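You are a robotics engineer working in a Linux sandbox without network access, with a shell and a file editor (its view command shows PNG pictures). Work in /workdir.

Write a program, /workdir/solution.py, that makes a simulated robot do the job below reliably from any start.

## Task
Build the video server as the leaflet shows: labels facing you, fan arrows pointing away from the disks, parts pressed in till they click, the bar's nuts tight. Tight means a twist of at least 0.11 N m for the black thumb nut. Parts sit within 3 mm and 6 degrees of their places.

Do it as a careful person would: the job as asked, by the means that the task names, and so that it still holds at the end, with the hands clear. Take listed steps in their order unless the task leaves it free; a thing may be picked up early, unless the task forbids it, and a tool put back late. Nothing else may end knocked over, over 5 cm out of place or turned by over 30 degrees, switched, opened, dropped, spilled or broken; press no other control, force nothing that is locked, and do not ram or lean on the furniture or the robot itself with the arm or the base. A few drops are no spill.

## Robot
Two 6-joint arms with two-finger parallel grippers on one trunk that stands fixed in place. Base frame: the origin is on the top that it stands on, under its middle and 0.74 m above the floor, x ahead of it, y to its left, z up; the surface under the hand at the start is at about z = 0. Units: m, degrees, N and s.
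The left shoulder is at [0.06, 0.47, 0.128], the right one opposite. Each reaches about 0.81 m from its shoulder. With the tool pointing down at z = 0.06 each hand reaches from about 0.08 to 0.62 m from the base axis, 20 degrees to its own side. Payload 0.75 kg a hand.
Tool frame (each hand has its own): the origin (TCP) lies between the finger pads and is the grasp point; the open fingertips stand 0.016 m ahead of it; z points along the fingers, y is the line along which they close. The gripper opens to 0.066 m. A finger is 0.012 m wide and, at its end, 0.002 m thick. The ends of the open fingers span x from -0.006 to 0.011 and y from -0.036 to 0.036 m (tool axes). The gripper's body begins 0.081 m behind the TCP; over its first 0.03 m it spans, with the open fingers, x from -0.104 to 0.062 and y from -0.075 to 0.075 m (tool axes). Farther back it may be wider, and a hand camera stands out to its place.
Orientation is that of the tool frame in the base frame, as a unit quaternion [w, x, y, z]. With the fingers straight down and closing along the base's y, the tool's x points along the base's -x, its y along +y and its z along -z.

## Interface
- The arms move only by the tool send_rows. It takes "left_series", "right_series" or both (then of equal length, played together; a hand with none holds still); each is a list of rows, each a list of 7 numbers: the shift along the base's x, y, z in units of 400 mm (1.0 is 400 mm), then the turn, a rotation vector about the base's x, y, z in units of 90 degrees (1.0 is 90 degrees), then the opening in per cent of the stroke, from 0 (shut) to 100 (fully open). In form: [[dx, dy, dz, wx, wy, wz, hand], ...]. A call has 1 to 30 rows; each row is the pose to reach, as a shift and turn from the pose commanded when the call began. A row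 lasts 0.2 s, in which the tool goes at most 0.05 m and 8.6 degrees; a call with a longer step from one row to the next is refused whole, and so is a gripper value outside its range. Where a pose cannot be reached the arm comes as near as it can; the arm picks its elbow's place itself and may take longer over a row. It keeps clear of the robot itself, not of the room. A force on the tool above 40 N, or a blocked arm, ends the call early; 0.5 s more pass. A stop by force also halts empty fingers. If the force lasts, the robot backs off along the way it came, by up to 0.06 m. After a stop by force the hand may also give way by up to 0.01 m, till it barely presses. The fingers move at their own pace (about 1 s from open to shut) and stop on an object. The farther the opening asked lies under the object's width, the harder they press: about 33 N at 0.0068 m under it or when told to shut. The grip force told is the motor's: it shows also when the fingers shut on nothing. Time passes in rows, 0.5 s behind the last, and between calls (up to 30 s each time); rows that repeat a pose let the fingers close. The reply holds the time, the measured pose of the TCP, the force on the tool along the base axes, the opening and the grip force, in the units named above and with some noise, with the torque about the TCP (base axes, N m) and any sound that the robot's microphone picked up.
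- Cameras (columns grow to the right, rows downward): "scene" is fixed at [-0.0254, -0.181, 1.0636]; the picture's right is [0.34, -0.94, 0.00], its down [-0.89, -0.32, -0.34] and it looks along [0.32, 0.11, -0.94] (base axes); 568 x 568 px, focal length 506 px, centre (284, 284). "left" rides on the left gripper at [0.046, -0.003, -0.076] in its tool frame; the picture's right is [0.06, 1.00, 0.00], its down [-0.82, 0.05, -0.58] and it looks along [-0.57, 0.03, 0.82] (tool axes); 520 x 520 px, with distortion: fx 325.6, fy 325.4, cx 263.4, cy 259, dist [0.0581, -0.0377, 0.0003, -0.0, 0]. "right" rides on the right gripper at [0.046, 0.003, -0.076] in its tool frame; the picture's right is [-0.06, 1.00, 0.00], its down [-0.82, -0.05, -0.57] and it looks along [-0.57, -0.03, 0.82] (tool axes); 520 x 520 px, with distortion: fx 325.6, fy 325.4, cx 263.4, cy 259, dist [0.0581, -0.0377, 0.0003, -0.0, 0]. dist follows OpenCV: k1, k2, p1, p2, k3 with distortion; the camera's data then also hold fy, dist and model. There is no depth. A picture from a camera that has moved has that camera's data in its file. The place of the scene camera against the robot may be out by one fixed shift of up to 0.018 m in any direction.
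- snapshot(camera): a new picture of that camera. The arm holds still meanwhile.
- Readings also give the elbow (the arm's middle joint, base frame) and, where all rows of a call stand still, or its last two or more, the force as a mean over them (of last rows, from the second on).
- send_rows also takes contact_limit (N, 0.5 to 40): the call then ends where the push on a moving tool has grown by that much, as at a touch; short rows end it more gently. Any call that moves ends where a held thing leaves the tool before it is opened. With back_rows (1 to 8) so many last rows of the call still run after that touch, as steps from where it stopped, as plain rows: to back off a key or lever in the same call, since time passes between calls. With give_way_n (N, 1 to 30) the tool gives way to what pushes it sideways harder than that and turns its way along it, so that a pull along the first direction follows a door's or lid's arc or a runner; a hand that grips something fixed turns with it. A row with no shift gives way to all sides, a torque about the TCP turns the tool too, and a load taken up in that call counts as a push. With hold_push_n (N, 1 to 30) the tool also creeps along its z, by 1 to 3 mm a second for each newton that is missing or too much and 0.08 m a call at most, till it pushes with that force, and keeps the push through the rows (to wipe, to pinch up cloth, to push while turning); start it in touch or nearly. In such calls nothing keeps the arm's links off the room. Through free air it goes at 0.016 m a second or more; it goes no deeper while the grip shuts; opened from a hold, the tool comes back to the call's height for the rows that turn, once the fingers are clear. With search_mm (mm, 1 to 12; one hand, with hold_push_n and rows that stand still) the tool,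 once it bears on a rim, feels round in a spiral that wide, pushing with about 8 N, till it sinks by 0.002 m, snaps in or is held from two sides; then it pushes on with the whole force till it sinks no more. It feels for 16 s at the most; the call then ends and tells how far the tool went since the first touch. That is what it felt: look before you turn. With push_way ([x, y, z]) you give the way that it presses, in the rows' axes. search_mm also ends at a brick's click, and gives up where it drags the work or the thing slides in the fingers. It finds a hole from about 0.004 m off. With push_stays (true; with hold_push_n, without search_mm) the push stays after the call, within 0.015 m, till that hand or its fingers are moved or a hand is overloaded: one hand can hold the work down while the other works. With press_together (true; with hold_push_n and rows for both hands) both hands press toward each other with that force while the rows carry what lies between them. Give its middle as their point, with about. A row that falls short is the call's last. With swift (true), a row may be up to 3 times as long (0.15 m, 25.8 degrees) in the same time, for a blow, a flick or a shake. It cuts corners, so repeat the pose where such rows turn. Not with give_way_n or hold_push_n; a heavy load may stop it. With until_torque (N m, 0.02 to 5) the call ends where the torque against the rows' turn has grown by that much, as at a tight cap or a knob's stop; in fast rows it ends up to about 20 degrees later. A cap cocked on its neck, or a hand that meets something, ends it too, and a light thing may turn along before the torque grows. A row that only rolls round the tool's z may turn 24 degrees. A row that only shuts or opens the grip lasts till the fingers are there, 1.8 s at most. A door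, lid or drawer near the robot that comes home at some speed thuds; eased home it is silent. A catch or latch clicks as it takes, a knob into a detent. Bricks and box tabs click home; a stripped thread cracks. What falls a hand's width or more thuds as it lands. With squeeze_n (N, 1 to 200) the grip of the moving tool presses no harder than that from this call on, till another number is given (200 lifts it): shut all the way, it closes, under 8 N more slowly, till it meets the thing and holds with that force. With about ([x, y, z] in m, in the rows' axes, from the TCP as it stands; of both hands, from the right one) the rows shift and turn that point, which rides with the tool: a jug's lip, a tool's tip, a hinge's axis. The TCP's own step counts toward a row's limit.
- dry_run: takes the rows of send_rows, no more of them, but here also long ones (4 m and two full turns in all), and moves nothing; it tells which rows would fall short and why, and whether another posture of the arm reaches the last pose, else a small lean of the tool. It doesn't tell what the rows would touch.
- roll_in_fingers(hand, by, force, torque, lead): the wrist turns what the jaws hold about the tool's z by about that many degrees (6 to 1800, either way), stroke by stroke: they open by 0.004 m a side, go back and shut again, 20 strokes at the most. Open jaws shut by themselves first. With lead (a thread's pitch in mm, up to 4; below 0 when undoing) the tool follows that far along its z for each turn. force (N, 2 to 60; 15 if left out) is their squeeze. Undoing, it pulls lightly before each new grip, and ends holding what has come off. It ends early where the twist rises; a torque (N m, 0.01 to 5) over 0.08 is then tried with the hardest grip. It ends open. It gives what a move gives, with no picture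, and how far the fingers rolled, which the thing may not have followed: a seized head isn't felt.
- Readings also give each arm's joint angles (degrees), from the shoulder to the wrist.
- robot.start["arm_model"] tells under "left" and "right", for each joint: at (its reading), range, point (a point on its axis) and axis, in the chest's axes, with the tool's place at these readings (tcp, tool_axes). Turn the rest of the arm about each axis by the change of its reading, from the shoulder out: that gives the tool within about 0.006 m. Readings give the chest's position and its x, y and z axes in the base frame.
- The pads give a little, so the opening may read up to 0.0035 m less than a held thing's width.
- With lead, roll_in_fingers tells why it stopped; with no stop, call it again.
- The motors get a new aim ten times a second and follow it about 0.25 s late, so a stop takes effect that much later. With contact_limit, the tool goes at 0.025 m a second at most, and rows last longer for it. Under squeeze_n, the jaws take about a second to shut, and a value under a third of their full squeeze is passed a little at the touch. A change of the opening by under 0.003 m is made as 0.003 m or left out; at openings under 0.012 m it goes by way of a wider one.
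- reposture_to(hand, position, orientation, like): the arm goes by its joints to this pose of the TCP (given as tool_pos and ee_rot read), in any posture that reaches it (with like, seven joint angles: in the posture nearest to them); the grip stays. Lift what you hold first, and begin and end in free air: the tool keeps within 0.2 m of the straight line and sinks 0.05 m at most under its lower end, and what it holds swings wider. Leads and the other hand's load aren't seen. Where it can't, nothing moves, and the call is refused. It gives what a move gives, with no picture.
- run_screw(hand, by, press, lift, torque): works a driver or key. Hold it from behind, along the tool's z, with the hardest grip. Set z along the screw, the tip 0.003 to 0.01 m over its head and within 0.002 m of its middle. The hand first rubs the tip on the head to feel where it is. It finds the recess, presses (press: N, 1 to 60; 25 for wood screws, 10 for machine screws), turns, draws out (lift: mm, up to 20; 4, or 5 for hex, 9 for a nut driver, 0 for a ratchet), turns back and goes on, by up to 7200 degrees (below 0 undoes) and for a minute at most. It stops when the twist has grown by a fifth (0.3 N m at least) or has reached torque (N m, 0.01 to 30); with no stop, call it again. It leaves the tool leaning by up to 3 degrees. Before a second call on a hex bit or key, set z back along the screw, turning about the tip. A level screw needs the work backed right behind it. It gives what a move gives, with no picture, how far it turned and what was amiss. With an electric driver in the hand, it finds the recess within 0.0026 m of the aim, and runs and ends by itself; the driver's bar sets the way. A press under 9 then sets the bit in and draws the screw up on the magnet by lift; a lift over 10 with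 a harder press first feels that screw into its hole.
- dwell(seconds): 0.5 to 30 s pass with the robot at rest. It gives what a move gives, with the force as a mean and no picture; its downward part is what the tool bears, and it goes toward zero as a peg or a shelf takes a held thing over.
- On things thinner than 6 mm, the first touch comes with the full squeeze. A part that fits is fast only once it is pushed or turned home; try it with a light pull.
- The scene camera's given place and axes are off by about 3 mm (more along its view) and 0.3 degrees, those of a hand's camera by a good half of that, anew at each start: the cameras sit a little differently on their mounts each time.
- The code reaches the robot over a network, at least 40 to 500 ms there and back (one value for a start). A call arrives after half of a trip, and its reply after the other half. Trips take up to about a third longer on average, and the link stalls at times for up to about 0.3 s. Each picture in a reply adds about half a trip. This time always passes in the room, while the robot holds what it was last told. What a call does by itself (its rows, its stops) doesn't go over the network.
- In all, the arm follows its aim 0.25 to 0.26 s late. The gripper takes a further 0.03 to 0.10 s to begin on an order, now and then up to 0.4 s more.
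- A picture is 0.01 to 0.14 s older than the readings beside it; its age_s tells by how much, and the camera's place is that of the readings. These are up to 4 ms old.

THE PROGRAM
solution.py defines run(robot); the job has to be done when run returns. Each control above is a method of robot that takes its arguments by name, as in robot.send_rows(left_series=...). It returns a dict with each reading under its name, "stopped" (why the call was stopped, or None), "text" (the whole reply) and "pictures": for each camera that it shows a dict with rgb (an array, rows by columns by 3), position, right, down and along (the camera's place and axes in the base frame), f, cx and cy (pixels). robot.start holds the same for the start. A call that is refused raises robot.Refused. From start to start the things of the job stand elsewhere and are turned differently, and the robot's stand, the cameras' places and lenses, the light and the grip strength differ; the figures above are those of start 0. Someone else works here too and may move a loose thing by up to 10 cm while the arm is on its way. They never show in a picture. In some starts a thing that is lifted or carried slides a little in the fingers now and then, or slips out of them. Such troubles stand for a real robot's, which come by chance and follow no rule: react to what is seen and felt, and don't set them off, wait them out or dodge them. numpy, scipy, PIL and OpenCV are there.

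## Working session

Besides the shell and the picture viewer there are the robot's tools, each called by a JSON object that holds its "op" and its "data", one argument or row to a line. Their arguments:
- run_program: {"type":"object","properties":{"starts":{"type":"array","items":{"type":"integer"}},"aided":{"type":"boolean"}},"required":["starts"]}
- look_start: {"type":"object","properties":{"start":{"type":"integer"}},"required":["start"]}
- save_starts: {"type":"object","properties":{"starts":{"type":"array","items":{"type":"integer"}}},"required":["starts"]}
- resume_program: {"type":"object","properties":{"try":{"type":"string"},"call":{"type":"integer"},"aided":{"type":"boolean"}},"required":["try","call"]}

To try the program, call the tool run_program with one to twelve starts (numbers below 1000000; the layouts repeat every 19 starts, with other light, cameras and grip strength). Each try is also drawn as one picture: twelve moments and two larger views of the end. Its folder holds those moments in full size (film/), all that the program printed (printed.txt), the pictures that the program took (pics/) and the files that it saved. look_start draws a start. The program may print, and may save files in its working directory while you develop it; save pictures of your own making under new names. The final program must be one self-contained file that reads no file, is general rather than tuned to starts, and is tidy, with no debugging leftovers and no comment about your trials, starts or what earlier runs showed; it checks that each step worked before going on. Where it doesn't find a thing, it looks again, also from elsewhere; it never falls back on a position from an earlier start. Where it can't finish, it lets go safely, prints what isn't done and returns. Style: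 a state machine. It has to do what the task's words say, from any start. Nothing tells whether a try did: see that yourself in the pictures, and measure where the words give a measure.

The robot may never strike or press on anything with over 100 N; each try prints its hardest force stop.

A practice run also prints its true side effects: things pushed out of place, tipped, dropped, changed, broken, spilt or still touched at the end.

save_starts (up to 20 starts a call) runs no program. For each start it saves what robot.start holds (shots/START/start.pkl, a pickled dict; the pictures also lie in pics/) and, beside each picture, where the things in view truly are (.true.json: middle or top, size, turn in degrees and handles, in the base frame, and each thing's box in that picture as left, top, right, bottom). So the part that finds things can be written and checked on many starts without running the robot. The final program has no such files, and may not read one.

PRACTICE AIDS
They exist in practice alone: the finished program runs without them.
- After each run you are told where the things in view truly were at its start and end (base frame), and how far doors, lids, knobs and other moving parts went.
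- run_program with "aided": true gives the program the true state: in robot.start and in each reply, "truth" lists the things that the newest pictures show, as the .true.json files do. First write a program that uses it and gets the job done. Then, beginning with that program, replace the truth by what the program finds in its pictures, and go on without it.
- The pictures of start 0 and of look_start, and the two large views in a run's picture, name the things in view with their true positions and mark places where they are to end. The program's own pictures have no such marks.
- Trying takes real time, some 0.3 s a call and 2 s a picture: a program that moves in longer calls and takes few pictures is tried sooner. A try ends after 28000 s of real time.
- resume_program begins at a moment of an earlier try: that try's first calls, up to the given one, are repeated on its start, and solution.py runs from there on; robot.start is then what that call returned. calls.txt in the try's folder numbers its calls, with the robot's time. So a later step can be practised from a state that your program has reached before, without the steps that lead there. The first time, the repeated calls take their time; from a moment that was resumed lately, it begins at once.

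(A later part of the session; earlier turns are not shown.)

```bash
cd /workdir; cat src/c_models.py | sed -n 1,191p; cat dev/t_bias.py; cat dev/replay.py; cat /tmp/load.py
```

```text
# ----------------------------------------------------------------------------
# The kit. Its frame lies on the table under the middle of the chassis, x away
# from the robot and y toward the disks. A part's frame lies in its middle, with
# the kit's axes when the part is built in.
# ----------------------------------------------------------------------------

TABLE, BOARD, STEEL, WHITE = (58, 80, 100), (132, 130, 122), (128, 128, 126), (190, 185, 172)
BLACK, SOOT, GREEN, ORANGE = (34, 32, 33), (12, 12, 12), (26, 76, 36), (170, 80, 28)
LEAF, GOLD = (40, 110, 55), (110, 85, 30)
PURPLE, METAL, HOLDER = (90, 45, 125), (158, 155, 146), (125, 124, 120)
DISK_COLOURS = {"red": (150, 38, 36), "yellow": (185, 140, 22), "green": (40, 125, 58), "blue": (32, 68, 135)}
UNKNOWN = (np.nan,) * 3

BOARD_X, BOARD_Y, BOARD_TOP, FLOOR, PCB = (-130, 170), (-380, 380), 8.0, 15.8, 17.7
MAINBOARD, BACKPLANE = ((-96, 95), (-146, -34)), ((-72, 72), (30, 138))
PCB_Y, CPU_X, PIN_SPAN, FIN_PITCH = -90.0, -64.2, 36.0, 4.33
MEMORY_XS, CARD_X, POWER_X = (-16.0, 12.0), 42.0, 78.0
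FAN_XS, FAN_Y = (-42.0, 42.0), -6.0
DISK_XS, DISK_Y = (-54.0, -18.0, 18.0, 54.0), 84.0
STUD_X, POST_TOP, STUD_TOP = 84.1, 93.6, 107.7
PIN_STANDS, STAND_TOP = ((135.3, -290.3), (135.3, -340.3)), 17.7
MEMORY_RACKS, CARD_RACK, BAR_RACK = ((-55, -305), (-13, -305)), (32, -310), (10, 205)
DISK_RACKS = ((-50, 305), (-5, 305), (40, 305), (85, 305))


def channels(x, y, length, width, depth, zs, wall, colour):
    """Two facing U's that take the ends of a flat part; the length is over their backs."""
    solids = []
    for end in (-1, 1):
        back = y + end * length / 2
        solids.append(box(around(x, width), sorted((back, back - end * wall)), zs, colour))
        solids += [box(around(x + side * (width - wall) / 2, wall),
                       sorted((back - end * wall, back - end * depth)), zs, colour) for side in (-1, 1)]
    return solids


def chassis_shape():
    solids = [box((-100.5, 100.5), (148.4, 155.2), (BOARD_TOP, 78.1), BLACK),
              box((-100, 100), (-151, -148), (BOARD_TOP, 68.3), (105, 110, 105)),
              box(*MAINBOARD, (FLOOR, PCB), GREEN), box(*BACKPLANE, (FLOOR, PCB), GREEN),
              box(around(CPU_X, 27.8), around(PCB_Y, 27.8), (PCB, 20.9), (150, 135, 112))]
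    solids += walls(around(CPU_X, 44.8), around(PCB_Y, 44.8), (PCB, 25.3), 1.5, WHITE)
    plain = [box((-100, 100), (-150, 150), (BOARD_TOP, FLOOR), STEEL)]
    for side in (-1, 1):
        socket, stud = (CPU_X, PCB_Y + side * PIN_SPAN), (side * STUD_X, DISK_Y)
        solids += [rod(socket, 9.5, (PCB, 25.6), WHITE), rod(socket, 4.1, (25.6, 25.65), SOOT),
                   rod(stud, 4.9, (POST_TOP, STUD_TOP), (160, 145, 110)),
                   rod(stud, 10.4, (POST_TOP - 0.1, POST_TOP), METAL),
                   box(around(side * 98.4, 2), (-148, 150), (BOARD_TOP, 27.9), STEEL)]
        plain.append(rod(stud, 8.9, (FLOOR, POST_TOP - 0.1), (90, 110, 95)))
    for x, length in (*((x, 68) for x in MEMORY_XS), (CARD_X, 92)):
        solids.append(box(around(x, 8.1), around(PCB_Y, length), (PCB, 24), BLACK))
        solids += channels(x, PCB_Y, length + 5.8, 7.3, 6, (PCB, 34.8), 2, WHITE)
    solids += walls(around(POWER_X, 32.5), around(PCB_Y, 97.5), (PCB, 27.8), 3, BLACK)
    for x in FAN_XS:
        solids += walls(around(x, 65.9), around(FAN_Y, 30.8), (FLOOR, 30.9), 2.6, BLACK)
    for x in DISK_XS:
        solids += [box(around(x, 10.5), (DISK_Y - 39, DISK_Y - 6), (PCB, 23), BLACK),
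                   box(around(x, 9.5), (DISK_Y + 0.4, DISK_Y + 40), (PCB, 22.6), BLACK)]
        solids += channels(x, DISK_Y, 106, 20.7, 12.8, (PCB, 56), 2.6, BLACK)
    return Shape(solids, 3.0, plain)


def tray_shape():
    """The board that the kit lies on, with its racks."""
    solids = [box(BOARD_X, BOARD_Y, (0, BOARD_TOP), BOARD)]
    for x, y, length in ((-100.2, -205, 27.4), (-100.2, 205, 22.3), (-80.2, -305.2, 37.6), (-80.2, 305.1, 32.4)):
        solids.append(box(around(x, 10.6), around(y, length), (BOARD_TOP, 8.1), (175, 172, 160)))
    for stand in PIN_STANDS:
        solids += [rod(stand, 12.4, (BOARD_TOP, STAND_TOP), HOLDER),
                   rod(stand, 4.6, (STAND_TOP, STAND_TOP + 0.05), (60, 60, 58))]
    plain = [box(around(BAR_RACK[0] + side * 60, 5), around(BAR_RACK[1], 26), (BOARD_TOP, 17), HOLDER)
             for side in (-1, 1)]
    for rack in MEMORY_RACKS:
        plain += channels(*rack, 74, 7, 6, (BOARD_TOP, 25), 2, HOLDER)
    plain += channels(*CARD_RACK, 98, 7, 6, (BOARD_TOP, 28), 2, HOLDER)
    for rack in DISK_RACKS:
        plain += channels(*rack, 106, 21, 12, (BOARD_TOP, 30), 2.5, HOLDER)
    return Shape(solids, 3.0, plain)


def disk_shape(colour):
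    return Shape([box((-7.5, 7.5), (-50, 50), (-32, 38), colour)], plain=[box((-2, 2), (4, 38), (-38, -32), BLACK)],
                 marks=[box((-7.55, -7.5), (-31, 31), (-7.7, 32.2), (170, 168, 165)),
                        box((-5.7, 5.7), (-44, -27.8), (38, 38.05), WHITE)])


def memory_shape():
    solids = [box((-0.8, 0.8), (-34, 34), (-11, 15), LEAF), box((-0.8, 0.8), (-34, 34), (-15, -11), GOLD)]
    solids += [box((-2, 2), around(y * 15.5, 9.8), (-4.1, 5.1), BLACK) for y in (-1.5, -0.5, 0.5, 1.5)]
    return Shape(solids, 1.5, marks=[box((-0.85, -0.8), (-29.5, 0.6), (5.3, 14.2), WHITE)])


def card_shape():
    solids = [box((-0.8, 0.8), (-46, 46), (-21, 26), PURPLE), box((-0.8, 0.8), (-46, 46), (-26, -21), GOLD)]
    solids += [box((-5, 5), around(side * 27, 13.8), (-1.2, 11.2), (165, 130, 40)) for side in (-1, 1)]
    solids += [box((-2, 2), around(y * 23.8, 10), (-15.7, -6.6), BLACK) for y in (-1.5, -0.5, 0.5, 1.5)]
    return Shape(solids, 1.5, marks=[box((-0.85, -0.8), (-42, -15), (15, 24), WHITE)])


def power_shape():
    slats = [box((-9, 9), around(y, 2), (23, 23.05), BLACK) for y in range(-38, 39, 4)]
    return Shape([box((-13, 13), (-46, 46), (-23, 23), ORANGE)], plain=[slat for slat in slats if slat not in slats[2::4]],
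                 marks=[*slats[2::4], box((-13.05, -13), (-33, 33), (-2, 18.4), WHITE)])


def fan_shape():
    return Shape([box((-30, 30), (-12.5, 12.5), (-30, 30), (42, 40, 40)),
                  rod((0, 0), 55, (-12.55, 12.55), (19, 19, 19), axis=1)], 1.5,
                 marks=[prism([(-11.2, -1), (0, -11.2), (11.2, -1)], (30, 30.05), WHITE),
                        box((-4.5, 4.5), (-1, 10), (30, 30.05), WHITE),
                        rod((0, 0), 21.8, (-12.6, -12.5), (185, 185, 182), axis=1)])


def sink_shape():
    base, lug = -8.0, -6.5
    solids = [box((-20, 20), (-20, 20), (-14, base), METAL)]
    solids += [box(around((k - 4.5) * FIN_PITCH, 1.3), (-20, 20), (base, 14), (175, 172, 165)) for k in range(10)]
    for side in (-1, 1):
        solids += [box((-9.3, 9.3), sorted((side * 20, side * 43)), (lug - 3, lug), METAL),
                   rod((0, side * PIN_SPAN), 4.2, (lug, lug + 0.05), (45, 42, 38))]
    return Shape(solids, 1.5, [box((-19, 19), (-18.5, 18.5), (base, 6), (65, 62, 58))])


def bar_shape():
    solids = [box((-93, 93), (-9, 9), (-3, 3), (170, 170, 160))]
    solids += [rod((side * STUD_X, 0), 5.9, (3, 3.05), (70, 70, 66)) for side in (-1, 1)]
    return Shape(solids)


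CHASSIS, TRAY = chassis_shape(), tray_shape()
TABLE_TOP = Shape([], plain=[box((-420, 420), (-700, 700), (-20, 0), TABLE)])
DISKS = {name: disk_shape(colour) for name, colour in DISK_COLOURS.items()}
MEMORY, CARD, POWER, FAN, SINK, BAR = (
    memory_shape(), card_shape(), power_shape(), fan_shape(), sink_shape(), bar_shape())
PIN = Shape([rod((0, 0), 13, (-1.5, 10.5), WHITE), rod((0, 0), 4, (-10.5, -1.5), WHITE)], 1.2)
NUT = Shape([rod((0, 0), 19.7, (-6, 6), (42, 40, 40)), rod((0, 0), 5.5, (-6.05, 6.05), SOOT)])
LEAFLET = Shape([prism([(0, 0), (144, 263), (147, 261), (4, 0)], (-212, 212), (175, 165, 150), axis=1)], 3.0,
                [box((4, 175), (-212, 212), (0, 3), UNKNOWN)])
LEAFLET_PLACE = shift(200, 10, 0)
UNSURVEYED = Shape([], plain=[box((-480, 540), (-720, 720), (0, 95), UNKNOWN),
                              prism([(165, 0), (325, 300), (540, 300), (540, 0)], (-270, 290), UNKNOWN, axis=1)])
WALLS = Shape([], plain=[box((0, 160), (-100, 1400), (0, 500), UNKNOWN), box((-900, 0), (-160, 0), (0, 500), UNKNOWN)])
WALLS_PLACE = shift(385, -585, 0)

# The robot's own mounts, in its base frame.
STAND = Shape([], plain=[rod((0, 0), 100, (0, 110), UNKNOWN), rod((-10, 0), 55, (0, 500), UNKNOWN),
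                         *(solid for y in (-470, 470) for solid in (
                             rod((60, y), 215, (0, 15), UNKNOWN), rod((60, y), 140, (0, 170), UNKNOWN)))])


# ----------------------------------------------------------------------------
# The hand, in the tool frame
# ----------------------------------------------------------------------------

STROKE, TIP = 66.0, np.array([3.8, 0.0, 16.0])
FINGER_SECTIONS = ((16, -0.9, 8.5, -0.1, 0.5), (-20, -14.1, 20.4, 3.6, 18), (-40, -22, 27, 5.5, 24),
                   (-52, -25, 30, 6, 25), (-78, -22, 25, 6, 25))


def finger_solids(width, colour, grown=0.0):
    solids = []
    for side in (-1, 1):
        rings = [[(x, side * (width / 2 + y), z) for x, y in
                  ((low - grown, inner - grown), (high + grown, inner - grown),
                   (high + grown, outer + grown), (low - grown, outer + grown))]
                 for z, low, high, inner, outer in FINGER_SECTIONS]
        solids += [Solid(a, b, colour) for a, b in zip(rings, rings[1:])]
    return solids


@functools.lru_cache(32)
def finger_mask(width):
    """The fingers as something that hides what lies behind them."""
    return Shape([], plain=finger_solids(width, UNKNOWN, grown=0.5))


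def fingertip_shape(width):
    """The fingers with edges to fit at their ends."""
    ends = finger_solids(width, BLACK)[::len(FINGER_SECTIONS) - 1]
    return Shape(ends, 1.0, finger_solids(width + 1, UNKNOWN)[1:len(FINGER_SECTIONS) - 1]
                 + finger_solids(width + 1, UNKNOWN)[len(FINGER_SECTIONS):])


HAND_BODY = [box((-21, 25), (-76, 76), (-101, -76), BLACK), box((25, 62), (-13, 13), (-95, -74), BLACK),
             box((-40, 14), (-25, 25), (-140, -88), BLACK), box((-42, 40), (-35, 35), (-215, -135), BLACK),
             prism([(-110, -97), (-92, -97), (-40, -118), (-40, -136), (-78, -141), (-120, -122)],
                   (-25, 25), BLACK, axis=1)]
BACKDROP = Body(Shape([], plain=[box((-400, 400), (-400, 400), (60, 70), (170, 180, 185))]), np.eye(4))


exec(open('/workdir/dev/t_job.py').read())
_rng=np.random.default_rng(6); _ins=Job.insert; _H=[]
def _insert(self):
    a=_rng.uniform(0,2*np.pi); d=_rng.uniform(*BIAS)*np.array([np.cos(a),np.sin(a),0]); R=self.arm.pose[:3,:3]
    self.part.in_hand=shift(*d@R)@self.part.in_hand; _H.clear(); _H.append(self.part.in_hand)
    if BIAS[1]: print('      bias',d[:2].round(1))
    try: return _ins(self)
    finally: _H.clear()
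_insert.__name__='insert'; Job.insert=_insert
_de=Job.descend; _sl=Arm.slide; _R=[]
def _slide(self,goal,free=True):
    _sl(self,goal,free); _R.append(step_between(goal,self.pose))
Arm.slide=_slide
def _descend(self,heights,allowance):
    b=_R[-1]; _R.clear(); r=_de(self,heights,allowance)
    print('      down %4d off %s from %s to %s lag %s xy %s %s'%(self.robot.n,(self.tool_at(0)@_H[0]-self.target())[:2,3].round(1),b[:3].round(1),np.round(heights,1),np.array(_R)[:,2].round(1),_R[-1][:2].round(1),'ok' if r else 'NO')); return r
Job.descend=_descend
BIAS=(0,0)
"""Replays a logged try with the source it ran with. usage: exec, then job=replay('012',start,n) stops when call n+1 is asked for."""
import sys,glob as _g,time; sys.path.insert(0,'/workdir/dev')
import rec
class Stop(BaseException): pass
class Replay:
    class Refused(Exception): pass
    def __init__(s,run):
        s.log=rec.load(run); s.n=0; s.until=1e9; s.start=s.full(0); s.hook=None
    def full(s,n):
        r=dict(s.log[n]['reply']); r['pictures']={c:dict(p,rgb=rec.rgb(p)) for c,p in r['pictures'].items()}; return r
    def __getattr__(s,name):
        def call(**k):
            if s.n>=s.until or s.n+1>=len(s.log): raise Stop
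            s.n+=1; assert s.log[s.n]['name']==name,(s.n,name,s.log[s.n]['name']); return s.full(s.n)
        return call
def load_src(batch):
    for f in sorted(_g.glob(f'/workdir/runs/{batch}_src/*.py')): exec(compile(open(f).read(),f,'exec'),globals())
    t=open('/workdir/dev/lib.py').read(); exec(t[t.index('np.set_printoptions'):],globals())
def replay(batch,start,n=1e9,quiet=True):
    R=Replay(f'/workdir/runs/{batch}_start{start}'); R.until=n; job=Job(R); JOB[:]=[job]
    import io,contextlib
    with contextlib.redirect_stdout(io.StringIO()) if quiet else contextlib.nullcontext():
        try: job.run()
        except Stop: pass
    return job
JOB=[]
def new_code(job,*names):
    """Takes the present versions of some source files."""
    for n in names: f=_g.glob(f'/workdir/src/{n}_*.py')[0]; exec(compile(open(f).read(),f,'exec'),globals())
    for o in [job,job.finder,*job.arms,*job.finder.views,*(a.lag for a in job.arms)]: o.__class__=globals()[type(o).__name__]
import sys
exec(open('/workdir/dev/replay.py').read()); load_src(sys.argv[1])
NS=eval(sys.argv[3]); ims=[]; crop=eval(sys.argv[4])
_f=Arm.find_load
def f(self,view,suspect):
    n=JOB[0].robot.n; p=self.load
    def shot(l):
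        im=overlay(view,view.scene([p]),[p],scale=3)[crop[1]:crop[3],crop[0]:crop[2]].copy(); cv2.putText(im,l,(2,14),0,.5,(255,0,255)); ims.append(im)
    if n in NS: p.pose=self.pose@p.in_hand; shot('%d before'%n)
    _f(self,view,suspect)
    if n in NS: shot('%d after %.2f'%(n,p.share))
Arm.find_load=f
replay(sys.argv[1],sys.argv[2],max(NS)+1)
cv2.imwrite('/workdir/v/a.png',np.hstack(ims))
```

```bash
cd /workdir; for s in 68 70 74 75 73; do echo == $s; awk '$1 ~ /^[0-9]+$/ {n=$1} /Trouble|not found|is in/ {print n,$0}' runs/020_start$s/out.txt | cut -c1-150; done; cat /tmp/brief.sh; cat dev/t_job.py
```

```text
== 68
63 The heat sink is in.
132 The push pin is in.
186 The push pin is in.
214 The memory module is in.
272 The memory module is in.
292 The camera power card is in.
535 Trouble in insert: the power module does not go in
550 Trouble in insert: the power module does not go in
661 Trouble in plan: the power module keeps needing a new plan
689 The power module is in.
721 The case fan is in.
765 The case fan is in.
798 The red disk is in.
822 The yellow disk is in.
846 The green disk is in.
875 The blue disk is in.
900 The disk clamp bar is in.
1016 The thumb nut is in.
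1031 Trouble in insert: the thumb nut does not go in
1048 Trouble in insert: the thumb nut does not go in
1052 Trouble in carry: the arm was stopped: stopped in row 7 (left hand): the force on the tool passed its limit at 40 N (the readings are from after 
1056 Trouble in carry: the arm was stopped: stopped in row 7 (left hand): the force on the tool passed its limit at 40 N (the readings are from after 
1060 Trouble in carry: the arm was stopped: stopped in row 5 (left hand): the held thing left the tool; the commanded pose is now the measured one
1144 Trouble in plan: no grip takes the thumb nut to its seat
1147 Trouble in examine: the arm was stopped: fell short
1150 Trouble in examine: the arm was stopped: fell short
1153 Trouble in examine: the arm was stopped: fell short
1156 Trouble in examine: the arm was stopped: fell short
== 70
55 The heat sink is in.
126 The push pin is in.
154 The push pin is in.
184 The memory module is in.
248 Trouble in insert: the memory module sticks
263 Trouble in insert: the memory module sticks
283 Trouble in insert: the memory module sticks
296 Trouble in insert: the memory module sticks
312 Trouble in insert: the memory module sticks
356 The memory module is in.
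570 Trouble in insert: the camera power card does not go in
581 Trouble in insert: the camera power card sticks
598 The camera power card is in.
659 The power module is in.
704 The case fan is in.
917 Trouble in insert: the case fan does not go in
1131 Trouble in insert: the case fan does not go in
1134 Trouble in carry: there is no clear way
1177 The case fan is in.
1206 The red disk is in.
1249 The yellow disk is in.
1277 The green disk is in.
1303 The blue disk is in.
1329 The disk clamp bar is in.
1454 The thumb nut is in.
1565 The thumb nut is in.
== 74
56 The heat sink is in.
130 The push pin is in.
179 The push pin is in.
210 The memory module is in.
239 The memory module is in.
492 Trouble in insert: the camera power card does not go in
725 Trouble in insert: the camera power card does not go in
979 Trouble in insert: the camera power card does not go in
1166 Trouble in insert: the camera power card does not go in
1373 Trouble in insert: the camera power card does not go in
1447 Trouble in insert: the camera power card sticks
1452 Trouble in carry: the camera power card is not in the hand
1526 Trouble in search: the arm was stopped: fell short
1664 The camera power card was not found.
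== 75
57 The heat sink is in.
63 Trouble in grasp: it found no way there; nothing moved
126 The push pin is in.
135 Trouble in grasp: it found no way there; nothing moved
294 Trouble in plan: the push pin keeps needing a new plan
335 Trouble in check: the push pin has not clicked
347 Trouble in grasp: the fingers shut to 21 mm on the push pin
362 The push pin is in.
395 The memory module is in.
419 The memory module is in.
449 The camera power card is in.
504 The power module is in.
555 The case fan is in.
581 The case fan is in.
613 The red disk is in.
642 The yellow disk is in.
669 The green disk is in.
693 The blue disk is in.
716 The disk clamp bar is in.
833 The thumb nut is in.
981 The thumb nut is in.
== 73
56 The heat sink is in.
125 The push pin is in.
179 The push pin is in.
206 The memory module is in.
243 The memory module is in.
274 The camera power card is in.
321 The power module is in.
353 The case fan is in.
396 The case fan is in.
425 The red disk is in.
454 The yellow disk is in.
488 The green disk is in.
518 The blue disk is in.
543 The disk clamp bar is in.
656 The thumb nut is in.
758 The thumb nut is in.
#!/bin/bash
# brief.sh run from to
awk -v a=$2 -v b=$3 '$1 ~ /^[0-9]+$/ {n=$1} n>=a && n<=b' /workdir/runs/$1/out.txt | grep -v "^      [a-z]* [a-z].* share .* ev \|Not done\|release  \|check  \| is in\|! None | snap\|^      ? " | sed 's/cpu  0\../ /; s/  */ /g; s/clicked/c/; s/ ev \[0.\]//; s/stopped in row//; s/; the comm.*|\(.*|\)/\1/' | cut -c1-${4:-125}
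exec(open('/workdir/dev/harness.py').read()); exec(open('/workdir/dev/devjob.py').read())
_T=[0.]
_read=Arm.read
def _read2(self,reply):
    _read(self,reply); _T[0]=reply.get('time_s',0)
    if reply.get('stopped') or reply.get('heard') or 'short' in reply.get('text',''): print('      !',str(reply.get('stopped'))[:90],'|',reply.get('heard'),'|',[l[:120] for l in extra(reply) if 'short' in l])
    for l in extra(reply):
        if 'felt' in l or 'sank' in l or 'search' in l: print('      ?',l[:160])
Arm.read=_read2
instrument(Job,lambda j:_T[0])
_rv=Finder.revisit
def _rv2(self,view,part):
    _rv(self,view,part); cv2.imwrite('o%04d_see.jpg'%JOB[0].robot.n,overlay(view,view.scene([part]),[part]+self.world.kit,label='%d %s'%(JOB[0].robot.n,part.kind.name)),[1,85])
Finder.revisit=_rv2
_fl=Arm.find_load
def _fl2(self,view,*a):
    r=_fl(self,view,*a); part=self.load; cv2.imwrite('o%04d_load.jpg'%JOB[0].robot.n,overlay(view,view.scene([part]),[part]+self.world.kit,label='%d %s'%(JOB[0].robot.n,part.kind.name)),[1,85]); return r
Arm.find_load=_fl2
JOB=[]
@guarded
def run(robot):
    job=Job(robot); JOB.append(job)
    if 'UPTO' in globals(): job.steps=job.steps[:UPTO]
    t0=time.process_time()
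    try: job.run()
    finally:
        msg='left %d setbacks %d cpu %.0f rss %.0f'%(len(job.steps),job.setbacks,time.process_time()-t0,rss()); print('END',msg); _print(msg)
```

```bash
cd /workdir; /tmp/brief.sh 020_start68 1016 1064 170; /tmp/brief.sh 020_start68 292 330 170 | head -40
```

```text
1018 1513.6 l plan thumb nut left w20 ->seat [ 83. 80. 106.] cost 0.1 tilt 0/0 q [[48, -18, 151, 3, 46, 5], [52, 32, 64, 3, 83, 154]]
1020 1516.7 l approach thumb nut [-99.3 349.1 14.2] up [-0. -0. 1.] share 0.93
1025 1521.8 l grasp width 18.2 miss [ 0.4 0.1 -0.5 -0.1 -0. 0.3]
1027 1527.8 l carry share 0.79 in hand [-0. 0.1 -1. -0.1 -0.7 -0. ]
 down 1030 off [0. 0.] from [-0.3 -0.2 -0.4] to [2.6] lag [3.2] xy [-0.3 -0.3] NO
1031 1548.1 l insert height 4.7 miss [-0.4 0.2 -0.1 -2.9 -2.3 -1.1] c False F [11.7, -16.7, 14.9]
Trouble in insert: the thumb nut does not go in
1034 1550.2 l recover 
1034 1550.2 l plan thumb nut left w19 ->seat [ 83. 80. 106.] cost 0.1 tilt 4/1 q [[53, 28, 69, 3, 78, 152], [52, 31, 65, 3, 81, 124]]
 moved chassis [0.1 1.7 0.1]
1036 1553.7 l carry share 0.68 in hand [ 0.7 -0. 0.5 -0.7 0.1 0. ]
 down 1047 off [0. 0.] from [-1.5 -0.6 -2.2] to [2.6] lag [4.1] xy [-0.4 -0.3] NO
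1048 1581.1 l insert height 4.2 miss [-1.4 0. -0.1 -3.2 -3.2 0.7] c False F [15.5, -16.3, 12.1]
Trouble in insert: the thumb nut does not go in
1051 1583.2 l recover 
1051 1583.2 l plan thumb nut left w19 ->spot [-180. 120. 6.] cost 6.2 tilt 5/2 q [[53, 27, 70, 2, 77, 126], [82, 15, 113, 5, 51, 4]]
 !  7 (left hand): the force on the tool passed its limit at 40 N (the readings | None | []
1052 1585.6 l carry share 0.59 in hand [ 0. 0. 0. 0. 0. -0.]
Trouble in carry: the arm was stopped:  7 (left hand): the force on the tool passed its limit at 40 N (the readings are from after the stop); the commanded pose is now th
1055 1587.7 l recover 
1055 1587.7 l plan thumb nut left w19 ->spot [ 40. 220. 14.] cost 7.7 tilt 3/2 q [[54, 27, 68, 1, 83, 120], [44, 14, 112, 5, 52, -5]]
 !  7 (left hand): the force on the tool passed its limit at 40 N (the readings | None | []
1056 1589.8 l carry share 0.63 in hand [ 0. 0. 0. 0. -0. -0.]
Trouble in carry: the arm was stopped:  7 (left hand): the force on the tool passed its limit at 40 N (the readings are from after the stop); the commanded pose is now th
1059 1591.8 l recover 
1059 1591.8 l plan thumb nut left w19 ->spot [ 40. 220. 14.] cost 7.8 tilt 3/2 q [[54, 28, 66, 1, 87, 113], [44, 14, 113, 5, 51, -4]]
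 !  5 (left hand): the held thing left the tool None | []
1060 1593.8 l carry share 0.48 in hand [ 0. 0. 0. 0. -0. 0.]
Trouble in carry: the arm was stopped:  5 (left hand): the held thing left the tool; the commanded pose is now the measured one
1063 1596.9 l recover 
 294 374.6 r plan power module right w46 ->spot [-200. -100. 46.] cost 25.3 tilt 45/45 q [[113, 9, 138, -22, 76, -18], [60, 3, 135, 65, 51, -123]]
 296 379.6 r approach power module [-208.8 -293.3 13.7] up [ 1. 0. -0.] share 1.00 ev [ 15. -91. 0. -77.]
 300 384.1 r grasp width 45.2 miss [-0. -0.2 -0.9 -0.2 0. -0. ]
 302 390.0 r carry share 0.96 in hand [ 1.4 -0.1 3.8 -0.1 -0.7 -0.1] ev [ 15. -142. 0. -115.]
 302 390.0 r plan power module right w46 ->spot [ 80. -220. 54.] cost 21.2 tilt 45/44 q [[60, 1, 134, 62, 52, -120], [23, -3, 139, 77, 27, -105]]
 304 395.3 r carry share 0.80 in hand [-0.1 0. 0.1 0.2 0.1 0.1] ev [ 15. -191. 0. -155.]
 305 396.5 r set_down height 0.9 miss [ 1.1 0.8 -0.1 0.4 0.1 -0.3] c False F [-0.7, -1.1, 5.7]
 308 400.1 r plan power module right w26 ->spot [ 80. -220. 31.] cost 12.8 tilt 45/45 q [[18, 32, 87, 33, 95, 39], [48, 2, 140, -94, 24, 118]]
 310 405.9 r approach power module [ 80. -220. 54.] up [ 0. -1. 0.] share 0.35 ev [ 15. -191. 0. -155.]
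 312 408.4 r search missing {} at [ 80. -220.]
 314 412.5 r examine power module [ 82.4 -218.7 54.2] up [0. 1. 0.] share 0.47 ev [0. 0. 0. 0.]
 316 414.6 cpu 1.8 r search missing {'power module': 1} at [ 80. -220.]
 318 418.3 cpu 3.4 r search missing {'power module': 1} at [ 78.8 -217.2]
 320 424.2 cpu 4.1 r search missing {'power module': 1} at [ -22. -264.]
 322 430.6 r search missing {'power module': 1} at [-204.2 -292.26]
 324 433.6 cpu 2.1 r search missing {} at [ 109.65 -213.51]
 324 433.6 r plan power module right w26 ->spot [ 80. -220. 31.] cost 12.7 tilt 45/45 q [[18, 33, 87, 33, 95, 40], [48, 2, 140, -94, 24, 118]]
 326 438.6 r approach power module [ 82.4 -218.6 54.4] up [ 0. -1. 0.] share 0.30 ev [ 0. -124. -136. -264.]
 328 441.1 r search missing {} at [ 80. -220.]
 330 445.3 r examine power module [ 82.3 -218.8 54.3] up [0. 1. 0.] share 0.47 ev [0. 0. 0. 0.]
```

```bash
cd /workdir; ls runs/020_start68/*.jpg | sed -n 1,200p | tr '\n' ' ' | sed 's#runs/020_start68/##g' | cut -c1-1500; cat /tmp/m.py; python /tmp/m.py 3 520 None 020s68:310,314,326
```

```text
o0043_see.jpg o0052_load.jpg o0067_see.jpg o0075_load.jpg o0119_see.jpg o0126_load.jpg o0137_see.jpg o0147_load.jpg o0154_see.jpg o0168_load.jpg o0192_see.jpg o0201_load.jpg o0218_see.jpg o0220_see.jpg o0227_load.jpg o0276_see.jpg o0283_load.jpg o0296_see.jpg o0302_load.jpg o0304_load.jpg o0310_see.jpg o0314_see.jpg o0326_see.jpg o0330_see.jpg o0342_see.jpg o0346_see.jpg o0358_see.jpg o0362_see.jpg o0374_see.jpg o0378_see.jpg o0390_see.jpg o0394_see.jpg o0406_see.jpg o0410_see.jpg o0422_see.jpg o0426_see.jpg o0496_see.jpg o0498_see.jpg o0507_load.jpg o0514_see.jpg o0522_load.jpg o0524_load.jpg o0538_load.jpg o0540_load.jpg o0553_load.jpg o0555_load.jpg o0561_see.jpg o0563_see.jpg o0570_load.jpg o0572_load.jpg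 o0578_see.jpg o0580_see.jpg o0591_load.jpg o0593_load.jpg o0599_see.jpg o0601_see.jpg o0617_load.jpg o0619_load.jpg o0625_see.jpg o0627_see.jpg o0634_load.jpg o0636_load.jpg o0642_see.jpg o0644_see.jpg o0651_load.jpg o0653_load.jpg o0655_load.jpg o0661_see.jpg o0665_see.jpg o0667_see.jpg o0678_load.jpg o0693_see.jpg o0695_see.jpg o0703_load.jpg o0725_see.jpg o0727_see.jpg o0729_see.jpg o0742_load.jpg o0770_see.jpg o0776_load.jpg o0802_see.jpg o0811_load.jpg o0826_see.jpg o0833_load.jpg o0850_see.jpg o0857_load.jpg o0879_see.jpg o0888_load.jpg o0904_see.jpg o0913_load.jpg o1020_see.jpg o1027_load.jpg o1034_load.jpg o1036_load.jpg o1051_load.jpg o1055_load.jpg o1059_load.jpg 
import sys,cv2,numpy as np,glob
# m.py cols size crop(x0,y0,w in 1040 px) files...
cols,size=int(sys.argv[1]),int(sys.argv[2]); c=eval(sys.argv[3]); ims=[]
for a in sys.argv[4:]:
    r,n=a.split(':')
    for k in n.split(','):
        f=(glob.glob('/workdir/runs/%s/o%04d_*.jpg'%(r.replace('s','_start'),int(k))) or [None])[0]
        if f is None: print("no",r,k); continue
        im=cv2.imread(f)
        if c: im=im[c[1]:c[1]+c[2],c[0]:c[0]+c[2]]
        im=cv2.resize(im,(size,size),interpolation=cv2.INTER_AREA); cv2.putText(im,r+':'+k,(2,size-5),0,.5,(255,0,255)); ims.append(im)
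while len(ims)%cols: ims.append(np.zeros_like(ims[0]))
cv2.imwrite('/workdir/v/a.png',np.vstack([np.hstack(ims[i:i+cols]) for i in range(0,len(ims),cols)]))
```

View /workdir/v/a.png

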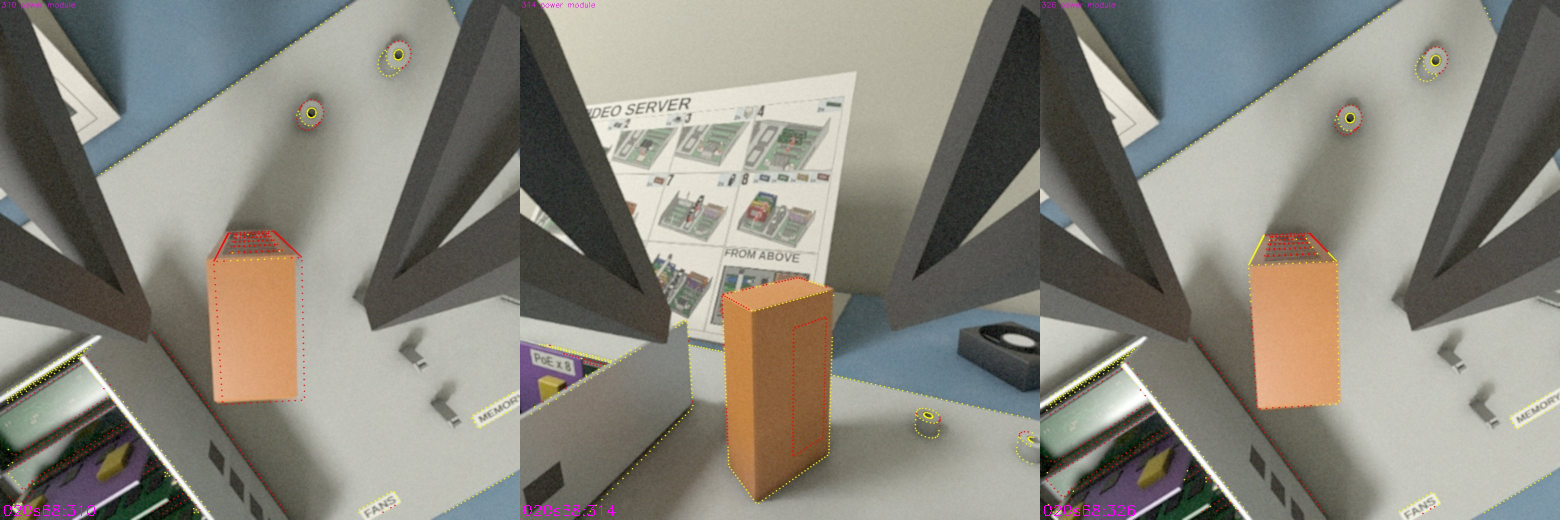

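```bash
cd /workdir; cat src/b_solids.py; cat src/a_math.py | sed -n 1,94p | grep -A3 "^def \|^import\|^from" | head -120; cat dev/devjob.py
```

```text
# ----------------------------------------------------------------------------
# Shapes made of convex solids
# ----------------------------------------------------------------------------

class Solid:
    """A convex solid between two matching polygons."""

    def __init__(self, low, high, colour, smooth=False):
        n = len(low)
        self.corners = np.vstack([low, high]).astype(float)
        self.colour = np.array(colour, float)
        faces = [(i, (i + 1) % n, n + (i + 1) % n, n + i) for i in range(n)]
        faces += [range(n), range(n, 2 * n)]
        middle = self.corners.mean(0)
        planes = []
        for face in faces:
            points = self.corners[list(face)]
            normal = unit(np.cross(points, np.roll(points, -1, 0)).sum(0))
            normal *= np.sign(normal @ (points.mean(0) - middle))
            planes.append(np.r_[normal, normal @ points.mean(0)])
        self.planes = np.array(planes)
        self.edges = []
        for i in range(n):
            j = (i + 1) % n
            self.edges += [(i, j, i, n, False), (n + i, n + j, i, n + 1, False),
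                           (j, n + j, i, j, smooth)]

    def outward(self):
        """Where a thin solid faces, away from the origin."""
        return np.eye(3)[np.ptp(self.corners, axis=0).argmin()] * np.sign(self.corners.mean(0))


def prism(outline, span, colour, axis=2, smooth=False):
    """An outline in the two other axes, drawn out along the given axis."""
    low, high = (np.insert(np.array(outline, float), axis, end, 1) for end in span)
    return Solid(low, high, colour, smooth)


def box(xs, ys, zs, colour):
    outline = [(xs[0], ys[0]), (xs[1], ys[0]), (xs[1], ys[1]), (xs[0], ys[1])]
    return prism(outline, zs, colour)


def rod(centre, diameter, span, colour, axis=2):
    angles = np.linspace(0, 2 * np.pi, 20, endpoint=False)
    outline = np.c_[np.cos(angles), np.sin(angles)] * diameter * 0.504 + centre
    return prism(outline, span, colour, axis, smooth=True)


def around(centre, size):
    return centre - size / 2, centre + size / 2


def walls(xs, ys, zs, thickness, colour):
    """Four walls with these outer bounds."""
    inner = xs[0] + thickness, xs[1] - thickness
    return [box((xs[0], inner[0]), ys, zs, colour), box((inner[1], xs[1]), ys, zs, colour),
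            box(inner, (ys[0], ys[0] + thickness), zs, colour),
            box(inner, (ys[1] - thickness, ys[1]), zs, colour)]


class Shape:
    """Solids, with points sampled along their edges. Those in plain only hide others.
    Marks are thin solids that tell the sides of a part apart, the most telling one first."""

    def __init__(self, solids, spacing=2.0, plain=(), marks=()):
        solids, self.marks = [*marks, *solids], marks
        self.solids = solids + list(plain)
        self.corners = np.vstack([s.corners for s in self.solids])
        self.starts = np.cumsum([0] + [len(s.corners) for s in self.solids[:-1]])
        self.low, self.high = self.corners.min(0), self.corners.max(0)
        rows = [np.zeros((0, 14))]
        for k, solid in enumerate(solids):
            for i, j, f, g, smooth in solid.edges:
                a, b = solid.corners[[i, j]]
                if norm(b - a) < 0.5:
                    continue
                n = max(1, int(norm(b - a) / spacing))
                points = a + np.outer((np.arange(n) + 0.5) / n, b - a)
                rest = np.r_[unit(b - a), solid.planes[f, :3], solid.planes[g, :3], smooth, k]
                rows.append(np.c_[points, np.tile(rest, (n, 1))])
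        rows = np.vstack(rows)
        self.points, self.tangents = rows[:, :3], rows[:, 3:6]
        self.sides, self.smooth = rows[:, 6:12].reshape(-1, 2, 3), rows[:, 12] > 0
        self.outward = np.array([mark.outward() for mark in marks] + [np.zeros(3)] * len(solids))
        self.outward = self.outward[rows[:, 13].astype(int)]


class Body:
    """A shape at a pose."""

    def __init__(self, shape, pose):
        self.shape, self.pose = shape, pose


import collections
import contextlib
import copy
import functools
import os

os.environ.setdefault("OPENBLAS_NUM_THREADS", "1")

import cv2
import numpy as np
from scipy.sparse.csgraph import dijkstra
from scipy.spatial.transform import Rotation

cv2.setNumThreads(1)

--
def shift(x=0.0, y=0.0, z=0.0):
    pose = np.eye(4)
    pose[:3, 3] = x, y, z
    return pose
--
def turn(vector):
    pose = np.eye(4)
    pose[:3, :3] = cv2.Rodrigues(rad(np.asarray(vector, float)))[0]
    return pose
--
def rx(angle):
    return turn(angle * X)


def ry(angle):
    return turn(angle * Y)


def rz(angle):
    return turn(angle * Z)


def turn_of(pose):
    return deg(Rotation.from_matrix(pose[:3, :3]).as_rotvec())


def yaw_of(vector):
    return deg(np.arctan2(vector[1], vector[0]))


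def wrap(angle, period=360):
    return (angle + period / 2) % period - period / 2


def unit(vector):
    return vector / np.maximum(norm(vector, axis=-1, keepdims=True), 1e-9)


def apply(pose, points):
    return np.asarray(points, float) @ pose[:3, :3].T + pose[:3, 3]


def placed(pose, point):
    """The pose with its origin put at the point."""
    pose = pose.copy()
    pose[:3, 3] = point
--
def nudged(pose, step):
    """The pose shifted and turned about its own origin, in the outer axes."""
    return placed(turn(step[3:]) @ pose, pose[:3, 3] + step[:3])

--
def step_between(a, b):
    """The step with which nudged(a, step) is b."""
    return np.r_[b[:3, 3] - a[:3, 3], turn_of(b @ inv(a))]

--
def gap_between(a, b):
    step = step_between(a, b)
    return norm(step[:3]), norm(step[3:])

--
def spread(*sigmas):
    return np.diag(np.square(np.array(sigmas, float)))


"""Logging round the Job."""
import resource
def instrument(job_class,clock,pictures=True):
    STATES='survey choose search examine plan approach grasp carry set_down insert press screw return_to_nut regrip release check recover give_up finish'.split()
    def wrap_state(name):
        f=getattr(job_class,name)
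        def g(self):
            c=time.process_time()
            try: return f(self)
            finally:
                a=self.arm; p=self.part; txt=''
                if name in('survey','search'): txt='missing '+str({k.name:n for k,n in self.finder.missing().items()})+(' at %s'%self.finder.visited[-1][:2] if self.finder.visited else '')
                if name=='survey': txt+='\n'+'\n'.join('      %s %s up %s share %.2f ev %s'%(q.kind.name,q.pose[:3,3].round(1),q.pose[2,:3].round(2),q.share,q.evidence.round()) for q in self.world.parts)
                if name in('examine','approach') and p: txt='%s %s up %s share %.2f ev %s'%(p.kind.name,p.pose[:3,3].round(1),p.pose[2,:3].round(2),p.share,p.evidence.round())
                T=self.transfer
                if name=='plan' and T: q=T.arm.joints(np.array([T.start@T.grip,T.target@T.grip])); txt='%s %s w%.0f ->%s %s cost %.1f tilt %.0f/%.0f q %s'%(p.kind.name,T.arm.side,T.width,T.role,T.target[:3,3].round(),T.cost,*(deg(np.arccos(-(P@T.grip)[2,2]*.999999)) for P in (T.start,T.target)),q.round().astype(int).tolist())
                if name=='grasp': txt='width %.1f'%a.width+(' miss %s'%step_between(p.pose@T.grip,a.pose).round(1))
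                if name=='carry' and a.load: txt='share %.2f in hand %s ev %s'%(p.share,step_between(inv(T.grip),p.in_hand).round(1),p.evidence.round())
                if name in('insert','lower','press','set_down') and a.load: txt='height %.1f miss %s clicked %s F %s'%(self.height(),step_between(self.tool_at(self.height()),a.pose).round(1),a.clicked,a.reply.get(a.side+'_ft_force'))
                if name=='screw': txt='twist %.0f firm %d width %.1f'%(a.twist,self.firm,a.width)
                if name=='regrip': txt='miss %s width %.1f'%(step_between(self.nut_grip()[0],a.pose).round(1),a.width)
                if name!='choose': print('%4d %6.1f cpu %4.1f %s %-8s %s'%(getattr(self.robot,'n',0),clock(self),time.process_time()-c,a.side[0],name,txt))
        g.__name__=name; setattr(job_class,name,g)
    for n in STATES: wrap_state(n)
    track=Arm.track
    def tracked(self,view,carrier):
        P=carrier.pose; track(self,view,carrier); s=step_between(P,carrier.pose)
        if norm(s)>1e-3: print('      moved','chassis' if carrier is self.world.chassis else 'tray',s[[0,1,5]].round(1))
    Arm.track=tracked
def rss(): return resource.getrusage(resource.RUSAGE_SELF).ru_maxrss/1024
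```

```bash
cd /workdir; /tmp/brief.sh 020_start68 496 690 190 | grep -v "^ down" | head -70
```

```text
 496 799.4 r examine power module [ 113.6 -181.9 21.3] up [ 1. -0. 0.02] share 0.89 ev [ 0. -152. -33. -147.]
 496 799.4 r plan power module right w46 ->spot [ 80. -220. 54.] cost 25.5 tilt 45/45 q [[28, 10, 133, 102, 22, -126], [22, 36, 80, 27, 103, 33]]
 499 809.9 r approach power module [ 113.3 -182. 21.2] up [ 1. -0.01 0. ] share 0.70 ev [ 0. -198. -33. -192.]
 504 815.4 r grasp width 45.2 miss [-0.9 -0.6 -1.4 0.1 0.1 0.1]
 507 823.0 r carry share 0.70 in hand [-2.7 -0.3 1.2 0.4 1.2 0.2] ev [ 0. -198. -33. -192.]
 509 825.0 r set_down height 0.8 miss [-0.5 0.3 -0.1 0.4 0.4 -0. ] c False F [12.9, 5.2, -1.4]
 512 828.5 r plan power module right w26 ->spot [ 80. -220. 31.] cost 13.4 tilt 60/30 q [[10, 9, 139, 94, 53, -144], [44, 31, 86, -14, 91, -29]]
 515 839.7 r approach power module [ 78.8 -217.9 54.3] up [0.01 1. 0. ] share 0.68 ev [ 0. -242. -33. -232.]
 520 844.5 r grasp width 25.5 miss [ 0.1 -0.3 -0.6 0. 0.2 -0.2]
 522 850.8 r carry share 0.85 in hand [-0.7 -0. 2.9 -0. 7.1 0. ] ev [ 59. -183. -33. -232.]
 522 850.8 r plan power module right w26 ->seat [ 78. -90. 41.] cost 15.6 tilt 30/23 q [[45, 29, 86, -14, 93, -29], [55, 42, 61, -12, 98, -36]]
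 524 855.4 r carry share 0.86 in hand [ 0.1 -0. -0. 0. 0.3 0.1] ev [ 120. -122. -33. -232.]
 535 880.6 r insert height 3.2 miss [-1.3 6.6 -0.1 -1.1 -0.2 0.2] c False F [5.2, 3.9, 15.7]
Trouble in insert: the power module does not go in
 538 882.6 r recover 
 538 882.6 r plan power module right w26 ->seat [ 78. -90. 41.] cost 11.8 tilt 24/18 q [[56, 43, 55, -12, 103, -36], [54, 39, 66, -10, 92, -37]]
 moved chassis [-1.6 -1.2 -0.6]
 540 885.6 r carry share 0.88 in hand [ 0.1 -0.1 -0.1 0. 0.2 0.1] ev [ 242. -1. -33. -232.]
 550 910.3 r insert height 2.9 miss [-0.8 6.7 -0. -0.3 -0. -0.4] c False F [4.4, 3.9, 15.2]
Trouble in insert: the power module does not go in
 moved chassis [-1.2 -0.9 -0.6]
 553 912.4 r recover 
 553 912.4 r plan power module right w26 ->spot [ 180. -440. 23.] cost 8.0 tilt 18/13 q [[54, 38, 62, -9, 96, -36], [1, 27, 90, 1, 78, -1]]
 555 918.8 r carry share 0.91 in hand [ 0.1 -0. -0.1 -0. 0.2 -0. ] ev [ 363. 121. -33. -232.]
 556 920.0 r set_down height 1.2 miss [ 0.4 -2.7 -0. -0.1 0.3 -0.2] c False F [3.9, -0.7, 11.1]
 561 925.0 r examine power module [ 176.5 -441.9 23.9] up [-0.01 0. 1. ] share 0.99 ev [ 424. 182. -33. -232.]
 561 925.0 r plan power module right w26 ->seat [ 73. -94. 41.] cost 1.8 tilt 8/8 q [[1, 14, 110, 1, 50, -1], [47, 23, 91, 6, 62, -46]]
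 563 927.3 r approach power module [ 176.6 -442.3 24. ] up [0. 0. 1.] share 1.00 ev [ 484. 243. -33. -232.]
 568 932.3 r grasp width 25.5 miss [-0.3 -0.4 -0.3 -0.1 0.3 0.1]
 570 938.3 r carry share 0.96 in hand [-0.4 0. -0.7 -0.1 -0.1 0.1] ev [ 545. 304. -33. -232.]
 570 938.3 r plan power module right w26 ->spot [ 180. -440. 23.] cost 7.9 tilt 7/7 q [[47, 22, 89, 6, 65, -46], [1, 15, 109, 0, 51, 0]]
 572 944.5 r carry share 1.00 in hand [ 0. -0. 0. -0.1 0. -0. ] ev [ 601. 360. -33. -232.]
 573 945.7 r set_down height 1.4 miss [-0.1 -0.1 0. -0. -0. 0. ] c False F [1.5, -1.3, 10.1]
 578 951.1 r examine power module [ 180. -440. 24.1] up [0. 0. 1.] share 1.00 ev [ 660. 420. -33. -232.]
 578 951.1 r plan power module right w26 ->seat [ 73. -94. 41.] cost 1.8 tilt 8/8 q [[1, 14, 109, 0, 51, 0], [47, 23, 91, 6, 62, -46]]
 580 953.0 r approach power module [ 180. -440.1 24.2] up [0. 0. 1.] share 1.00 ev [ 719. 481. -33. -232.]
 589 961.3 r grasp width 25.5 miss [ 0.5 -0.2 1.4 -0.1 -0.2 0.2]
 591 967.0 r carry share 0.86 in hand [ 2.1 0.1 7.2 -0.1 0.6 0.1] ev [ 780. 542. -33. -232.]
 591 967.0 r plan power module right w26 ->spot [ 180. -440. 23.] cost 6.4 tilt 8/8 q [[47, 22, 89, 7, 65, -46], [1, 14, 108, 0, 51, 0]]
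 593 973.2 r carry share 1.00 in hand [-0. -0. 0.1 0. -0. -0. ] ev [ 837. 599. -33. -232.]
 594 974.4 r set_down height 1.2 miss [-0. -0.9 -0. -0. 0.1 -0.1] c False F [-0.5, -0.7, 11.1]
 599 980.2 r examine power module [ 180.5 -441. 24.2] up [-0. 0. 1.] share 1.00 ev [ 896. 660. -33. -232.]
 599 980.2 r plan power module right w26 ->seat [ 73. -94. 41.] cost 1.8 tilt 8/8 q [[1, 14, 109, 1, 51, 0], [47, 23, 91, 7, 62, -46]]
 601 982.1 r approach power module [ 180.6 -441.1 24.2] up [0. 0. 1.] share 1.00 ev [ 957. 721. -33. -232.]
 615 994.4 r grasp width 25.5 miss [-0.2 -0.4 -0.2 -0.1 0.2 0.3]
 617 1000.1 r carry share 0.93 in hand [-0.3 0.1 -0.6 -0.1 0.1 0.3] ev [1017. 781. -33. -232.]
 617 1000.1 r plan power module right w26 ->spot [-240. -140. 23.] cost 7.9 tilt 7/8 q [[47, 21, 89, 6, 65, -45], [92, -2, 131, 0, 44, 0]]
 619 1005.5 r carry share 0.99 in hand [-0.1 -0.1 0.1 0. -0.1 -0. ] ev [1073. 837. -33. -232.]
 620 1006.6 r set_down height 0.8 miss [-0.1 0.5 -0. -0.1 -0.2 0.1] c False F [-0.1, -1.4, 11.5]
 625 1012.0 r examine power module [-239.8 -139.2 24. ] up [-0. 0. 1.] share 1.00 ev [1129. 895. -33. -232.]
 625 1012.0 r plan power module right w26 ->seat [ 73. -94. 41.] cost 1.8 tilt 8/8 q [[92, -2, 131, 0, 45, 1], [47, 23, 91, 6, 62, -46]]
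 627 1014.4 r approach power module [-239.8 -139.1 24. ] up [0. 0. 1.] share 0.99 ev [1186. 952. -33. -232.]
 632 1019.5 r grasp width 25.5 miss [-0. -0.4 -0.8 0. -0. 0.1]
 634 1024.1 r carry share 0.94 in hand [ 0. 0.1 -0.6 -0.2 0.4 0.1] ev [1247. 1013. -33. -232.]
 634 1024.1 r plan power module right w26 ->spot [ 180. -440. 23.] cost 7.9 tilt 8/8 q [[47, 21, 89, 7, 65, -46], [1, 14, 109, 0, 50, 0]]
 636 1030.3 r carry share 1.00 in hand [-0. -0. 0.1 -0. -0. 0. ] ev [1302. 1069. -33. -232.]
 637 1031.4 r set_down height 1.1 miss [-0.2 -0.9 -0. 0. 0.2 0.1] c False F [0.9, 0.2, 12.5]
 642 1037.3 r examine power module [ 180.1 -440.7 24.2] up [-0. 0. 1.] share 1.00 ev [1362. 1128. -33. -232.]
 642 1037.3 r plan power module right w26 ->seat [ 73. -94. 41.] cost 1.8 tilt 8/8 q [[1, 14, 109, 1, 51, -1], [47, 23, 91, 6, 62, -46]]
 644 1039.2 r approach power module [ 180.1 -440.8 24.2] up [0. 0. 1.] share 1.00 ev [1422. 1190. -33. -232.]
 649 1044.2 r grasp width 25.5 miss [-0.3 0.9 -0.5 0. 0.2 -0. ]
 651 1050.0 r carry share 0.95 in hand [-0.4 0. -0.8 -0. 0. -0.2] ev [1483. 1250. -33. -232.]
 651 1050.0 r plan power module right w26 ->spot [ 180. -440. 23.] cost 7.9 tilt 7/8 q [[48, 22, 89, 6, 65, -45], [1, 15, 109, 0, 50, 0]]
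 653 1056.1 r carry share 0.81 in hand [ 5.8 -0.1 11.2 0. 0.3 0.3] ev [1540. 1309. -33. -232.]
 653 1056.1 r plan power module right w26 ->spot [-240. -140. 23.] cost 6.4 tilt 8/8 q [[1, 13, 108, 0, 53, 0], [92, -3, 130, 0, 47, 0]]
 655 1063.1 r carry share 0.94 in hand [-0.1 -0. 0.1 0. -0.1 0. ] ev [1596. 1366. -33. -232.]
 656 1064.2 r set_down height 0.8 miss [-0.3 -0.2 0. 0.2 0.1 -0.3] c False F [-1.5, -0.6, 14.1]
 661 1069.7 r examine power module [-240. -135.7 23.9] up [-0. -0. 1.] share 0.99 ev [1652. 1422. -33. -232.]
 661 1069.7 r plan power module right w26 ->spot [-240. -140. 23.] cost 6.4 tilt 8/8 q [[1, 13, 108, 0, 53, 0], [92, -3, 130, 0, 47, 0]]
Trouble in plan: the power module keeps needing a new plan
```

```bash
cd /workdir; python /tmp/m.py 3 520 None 020s68:522,524,538,540,553,1034; sed -n '/^ 524 /,/^ 553 /p' runs/020_start68/out.txt | cut -c1-260
```

```text
 524  855.4 cpu  0.3 r carry    share 0.86 in hand [ 0.1 -0.  -0.   0.   0.3  0.1] ev [ 120. -122.  -33. -232.]
      down  534 off [0. 0.] from [-0.4 -0.3  0.4] to [3.6] lag [4.3] xy [-1.1  2.2] NO
 535  880.6 cpu  0.1 r insert   height 3.2 miss [-1.3  6.6 -0.1 -1.1 -0.2  0.2] clicked False F [5.2, 3.9, 15.7]
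Trouble in insert: the power module does not go in
 538  882.6 cpu  0.5 r recover  
 538  882.6 cpu  0.0 r plan     power module right w26 ->seat [ 78. -90.  41.] cost 11.8 tilt 24/18 q [[56, 43, 55, -12, 103, -36], [54, 39, 66, -10, 92, -37]]
      moved chassis [-1.6 -1.2 -0.6]
 540  885.6 cpu  0.4 r carry    share 0.88 in hand [ 0.1 -0.1 -0.1  0.   0.2  0.1] ev [ 242.   -1.  -33. -232.]
      down  549 off [0. 0.] from [ 0.9 -0.2  0.4] to [3.6] lag [4.9] xy [-0.7  1.8] NO
 550  910.3 cpu  0.1 r insert   height 2.9 miss [-0.8  6.7 -0.  -0.3 -0.  -0.4] clicked False F [4.4, 3.9, 15.2]
Trouble in insert: the power module does not go in
      moved chassis [-1.2 -0.9 -0.6]
 553  912.4 cpu  0.4 r recover  
```

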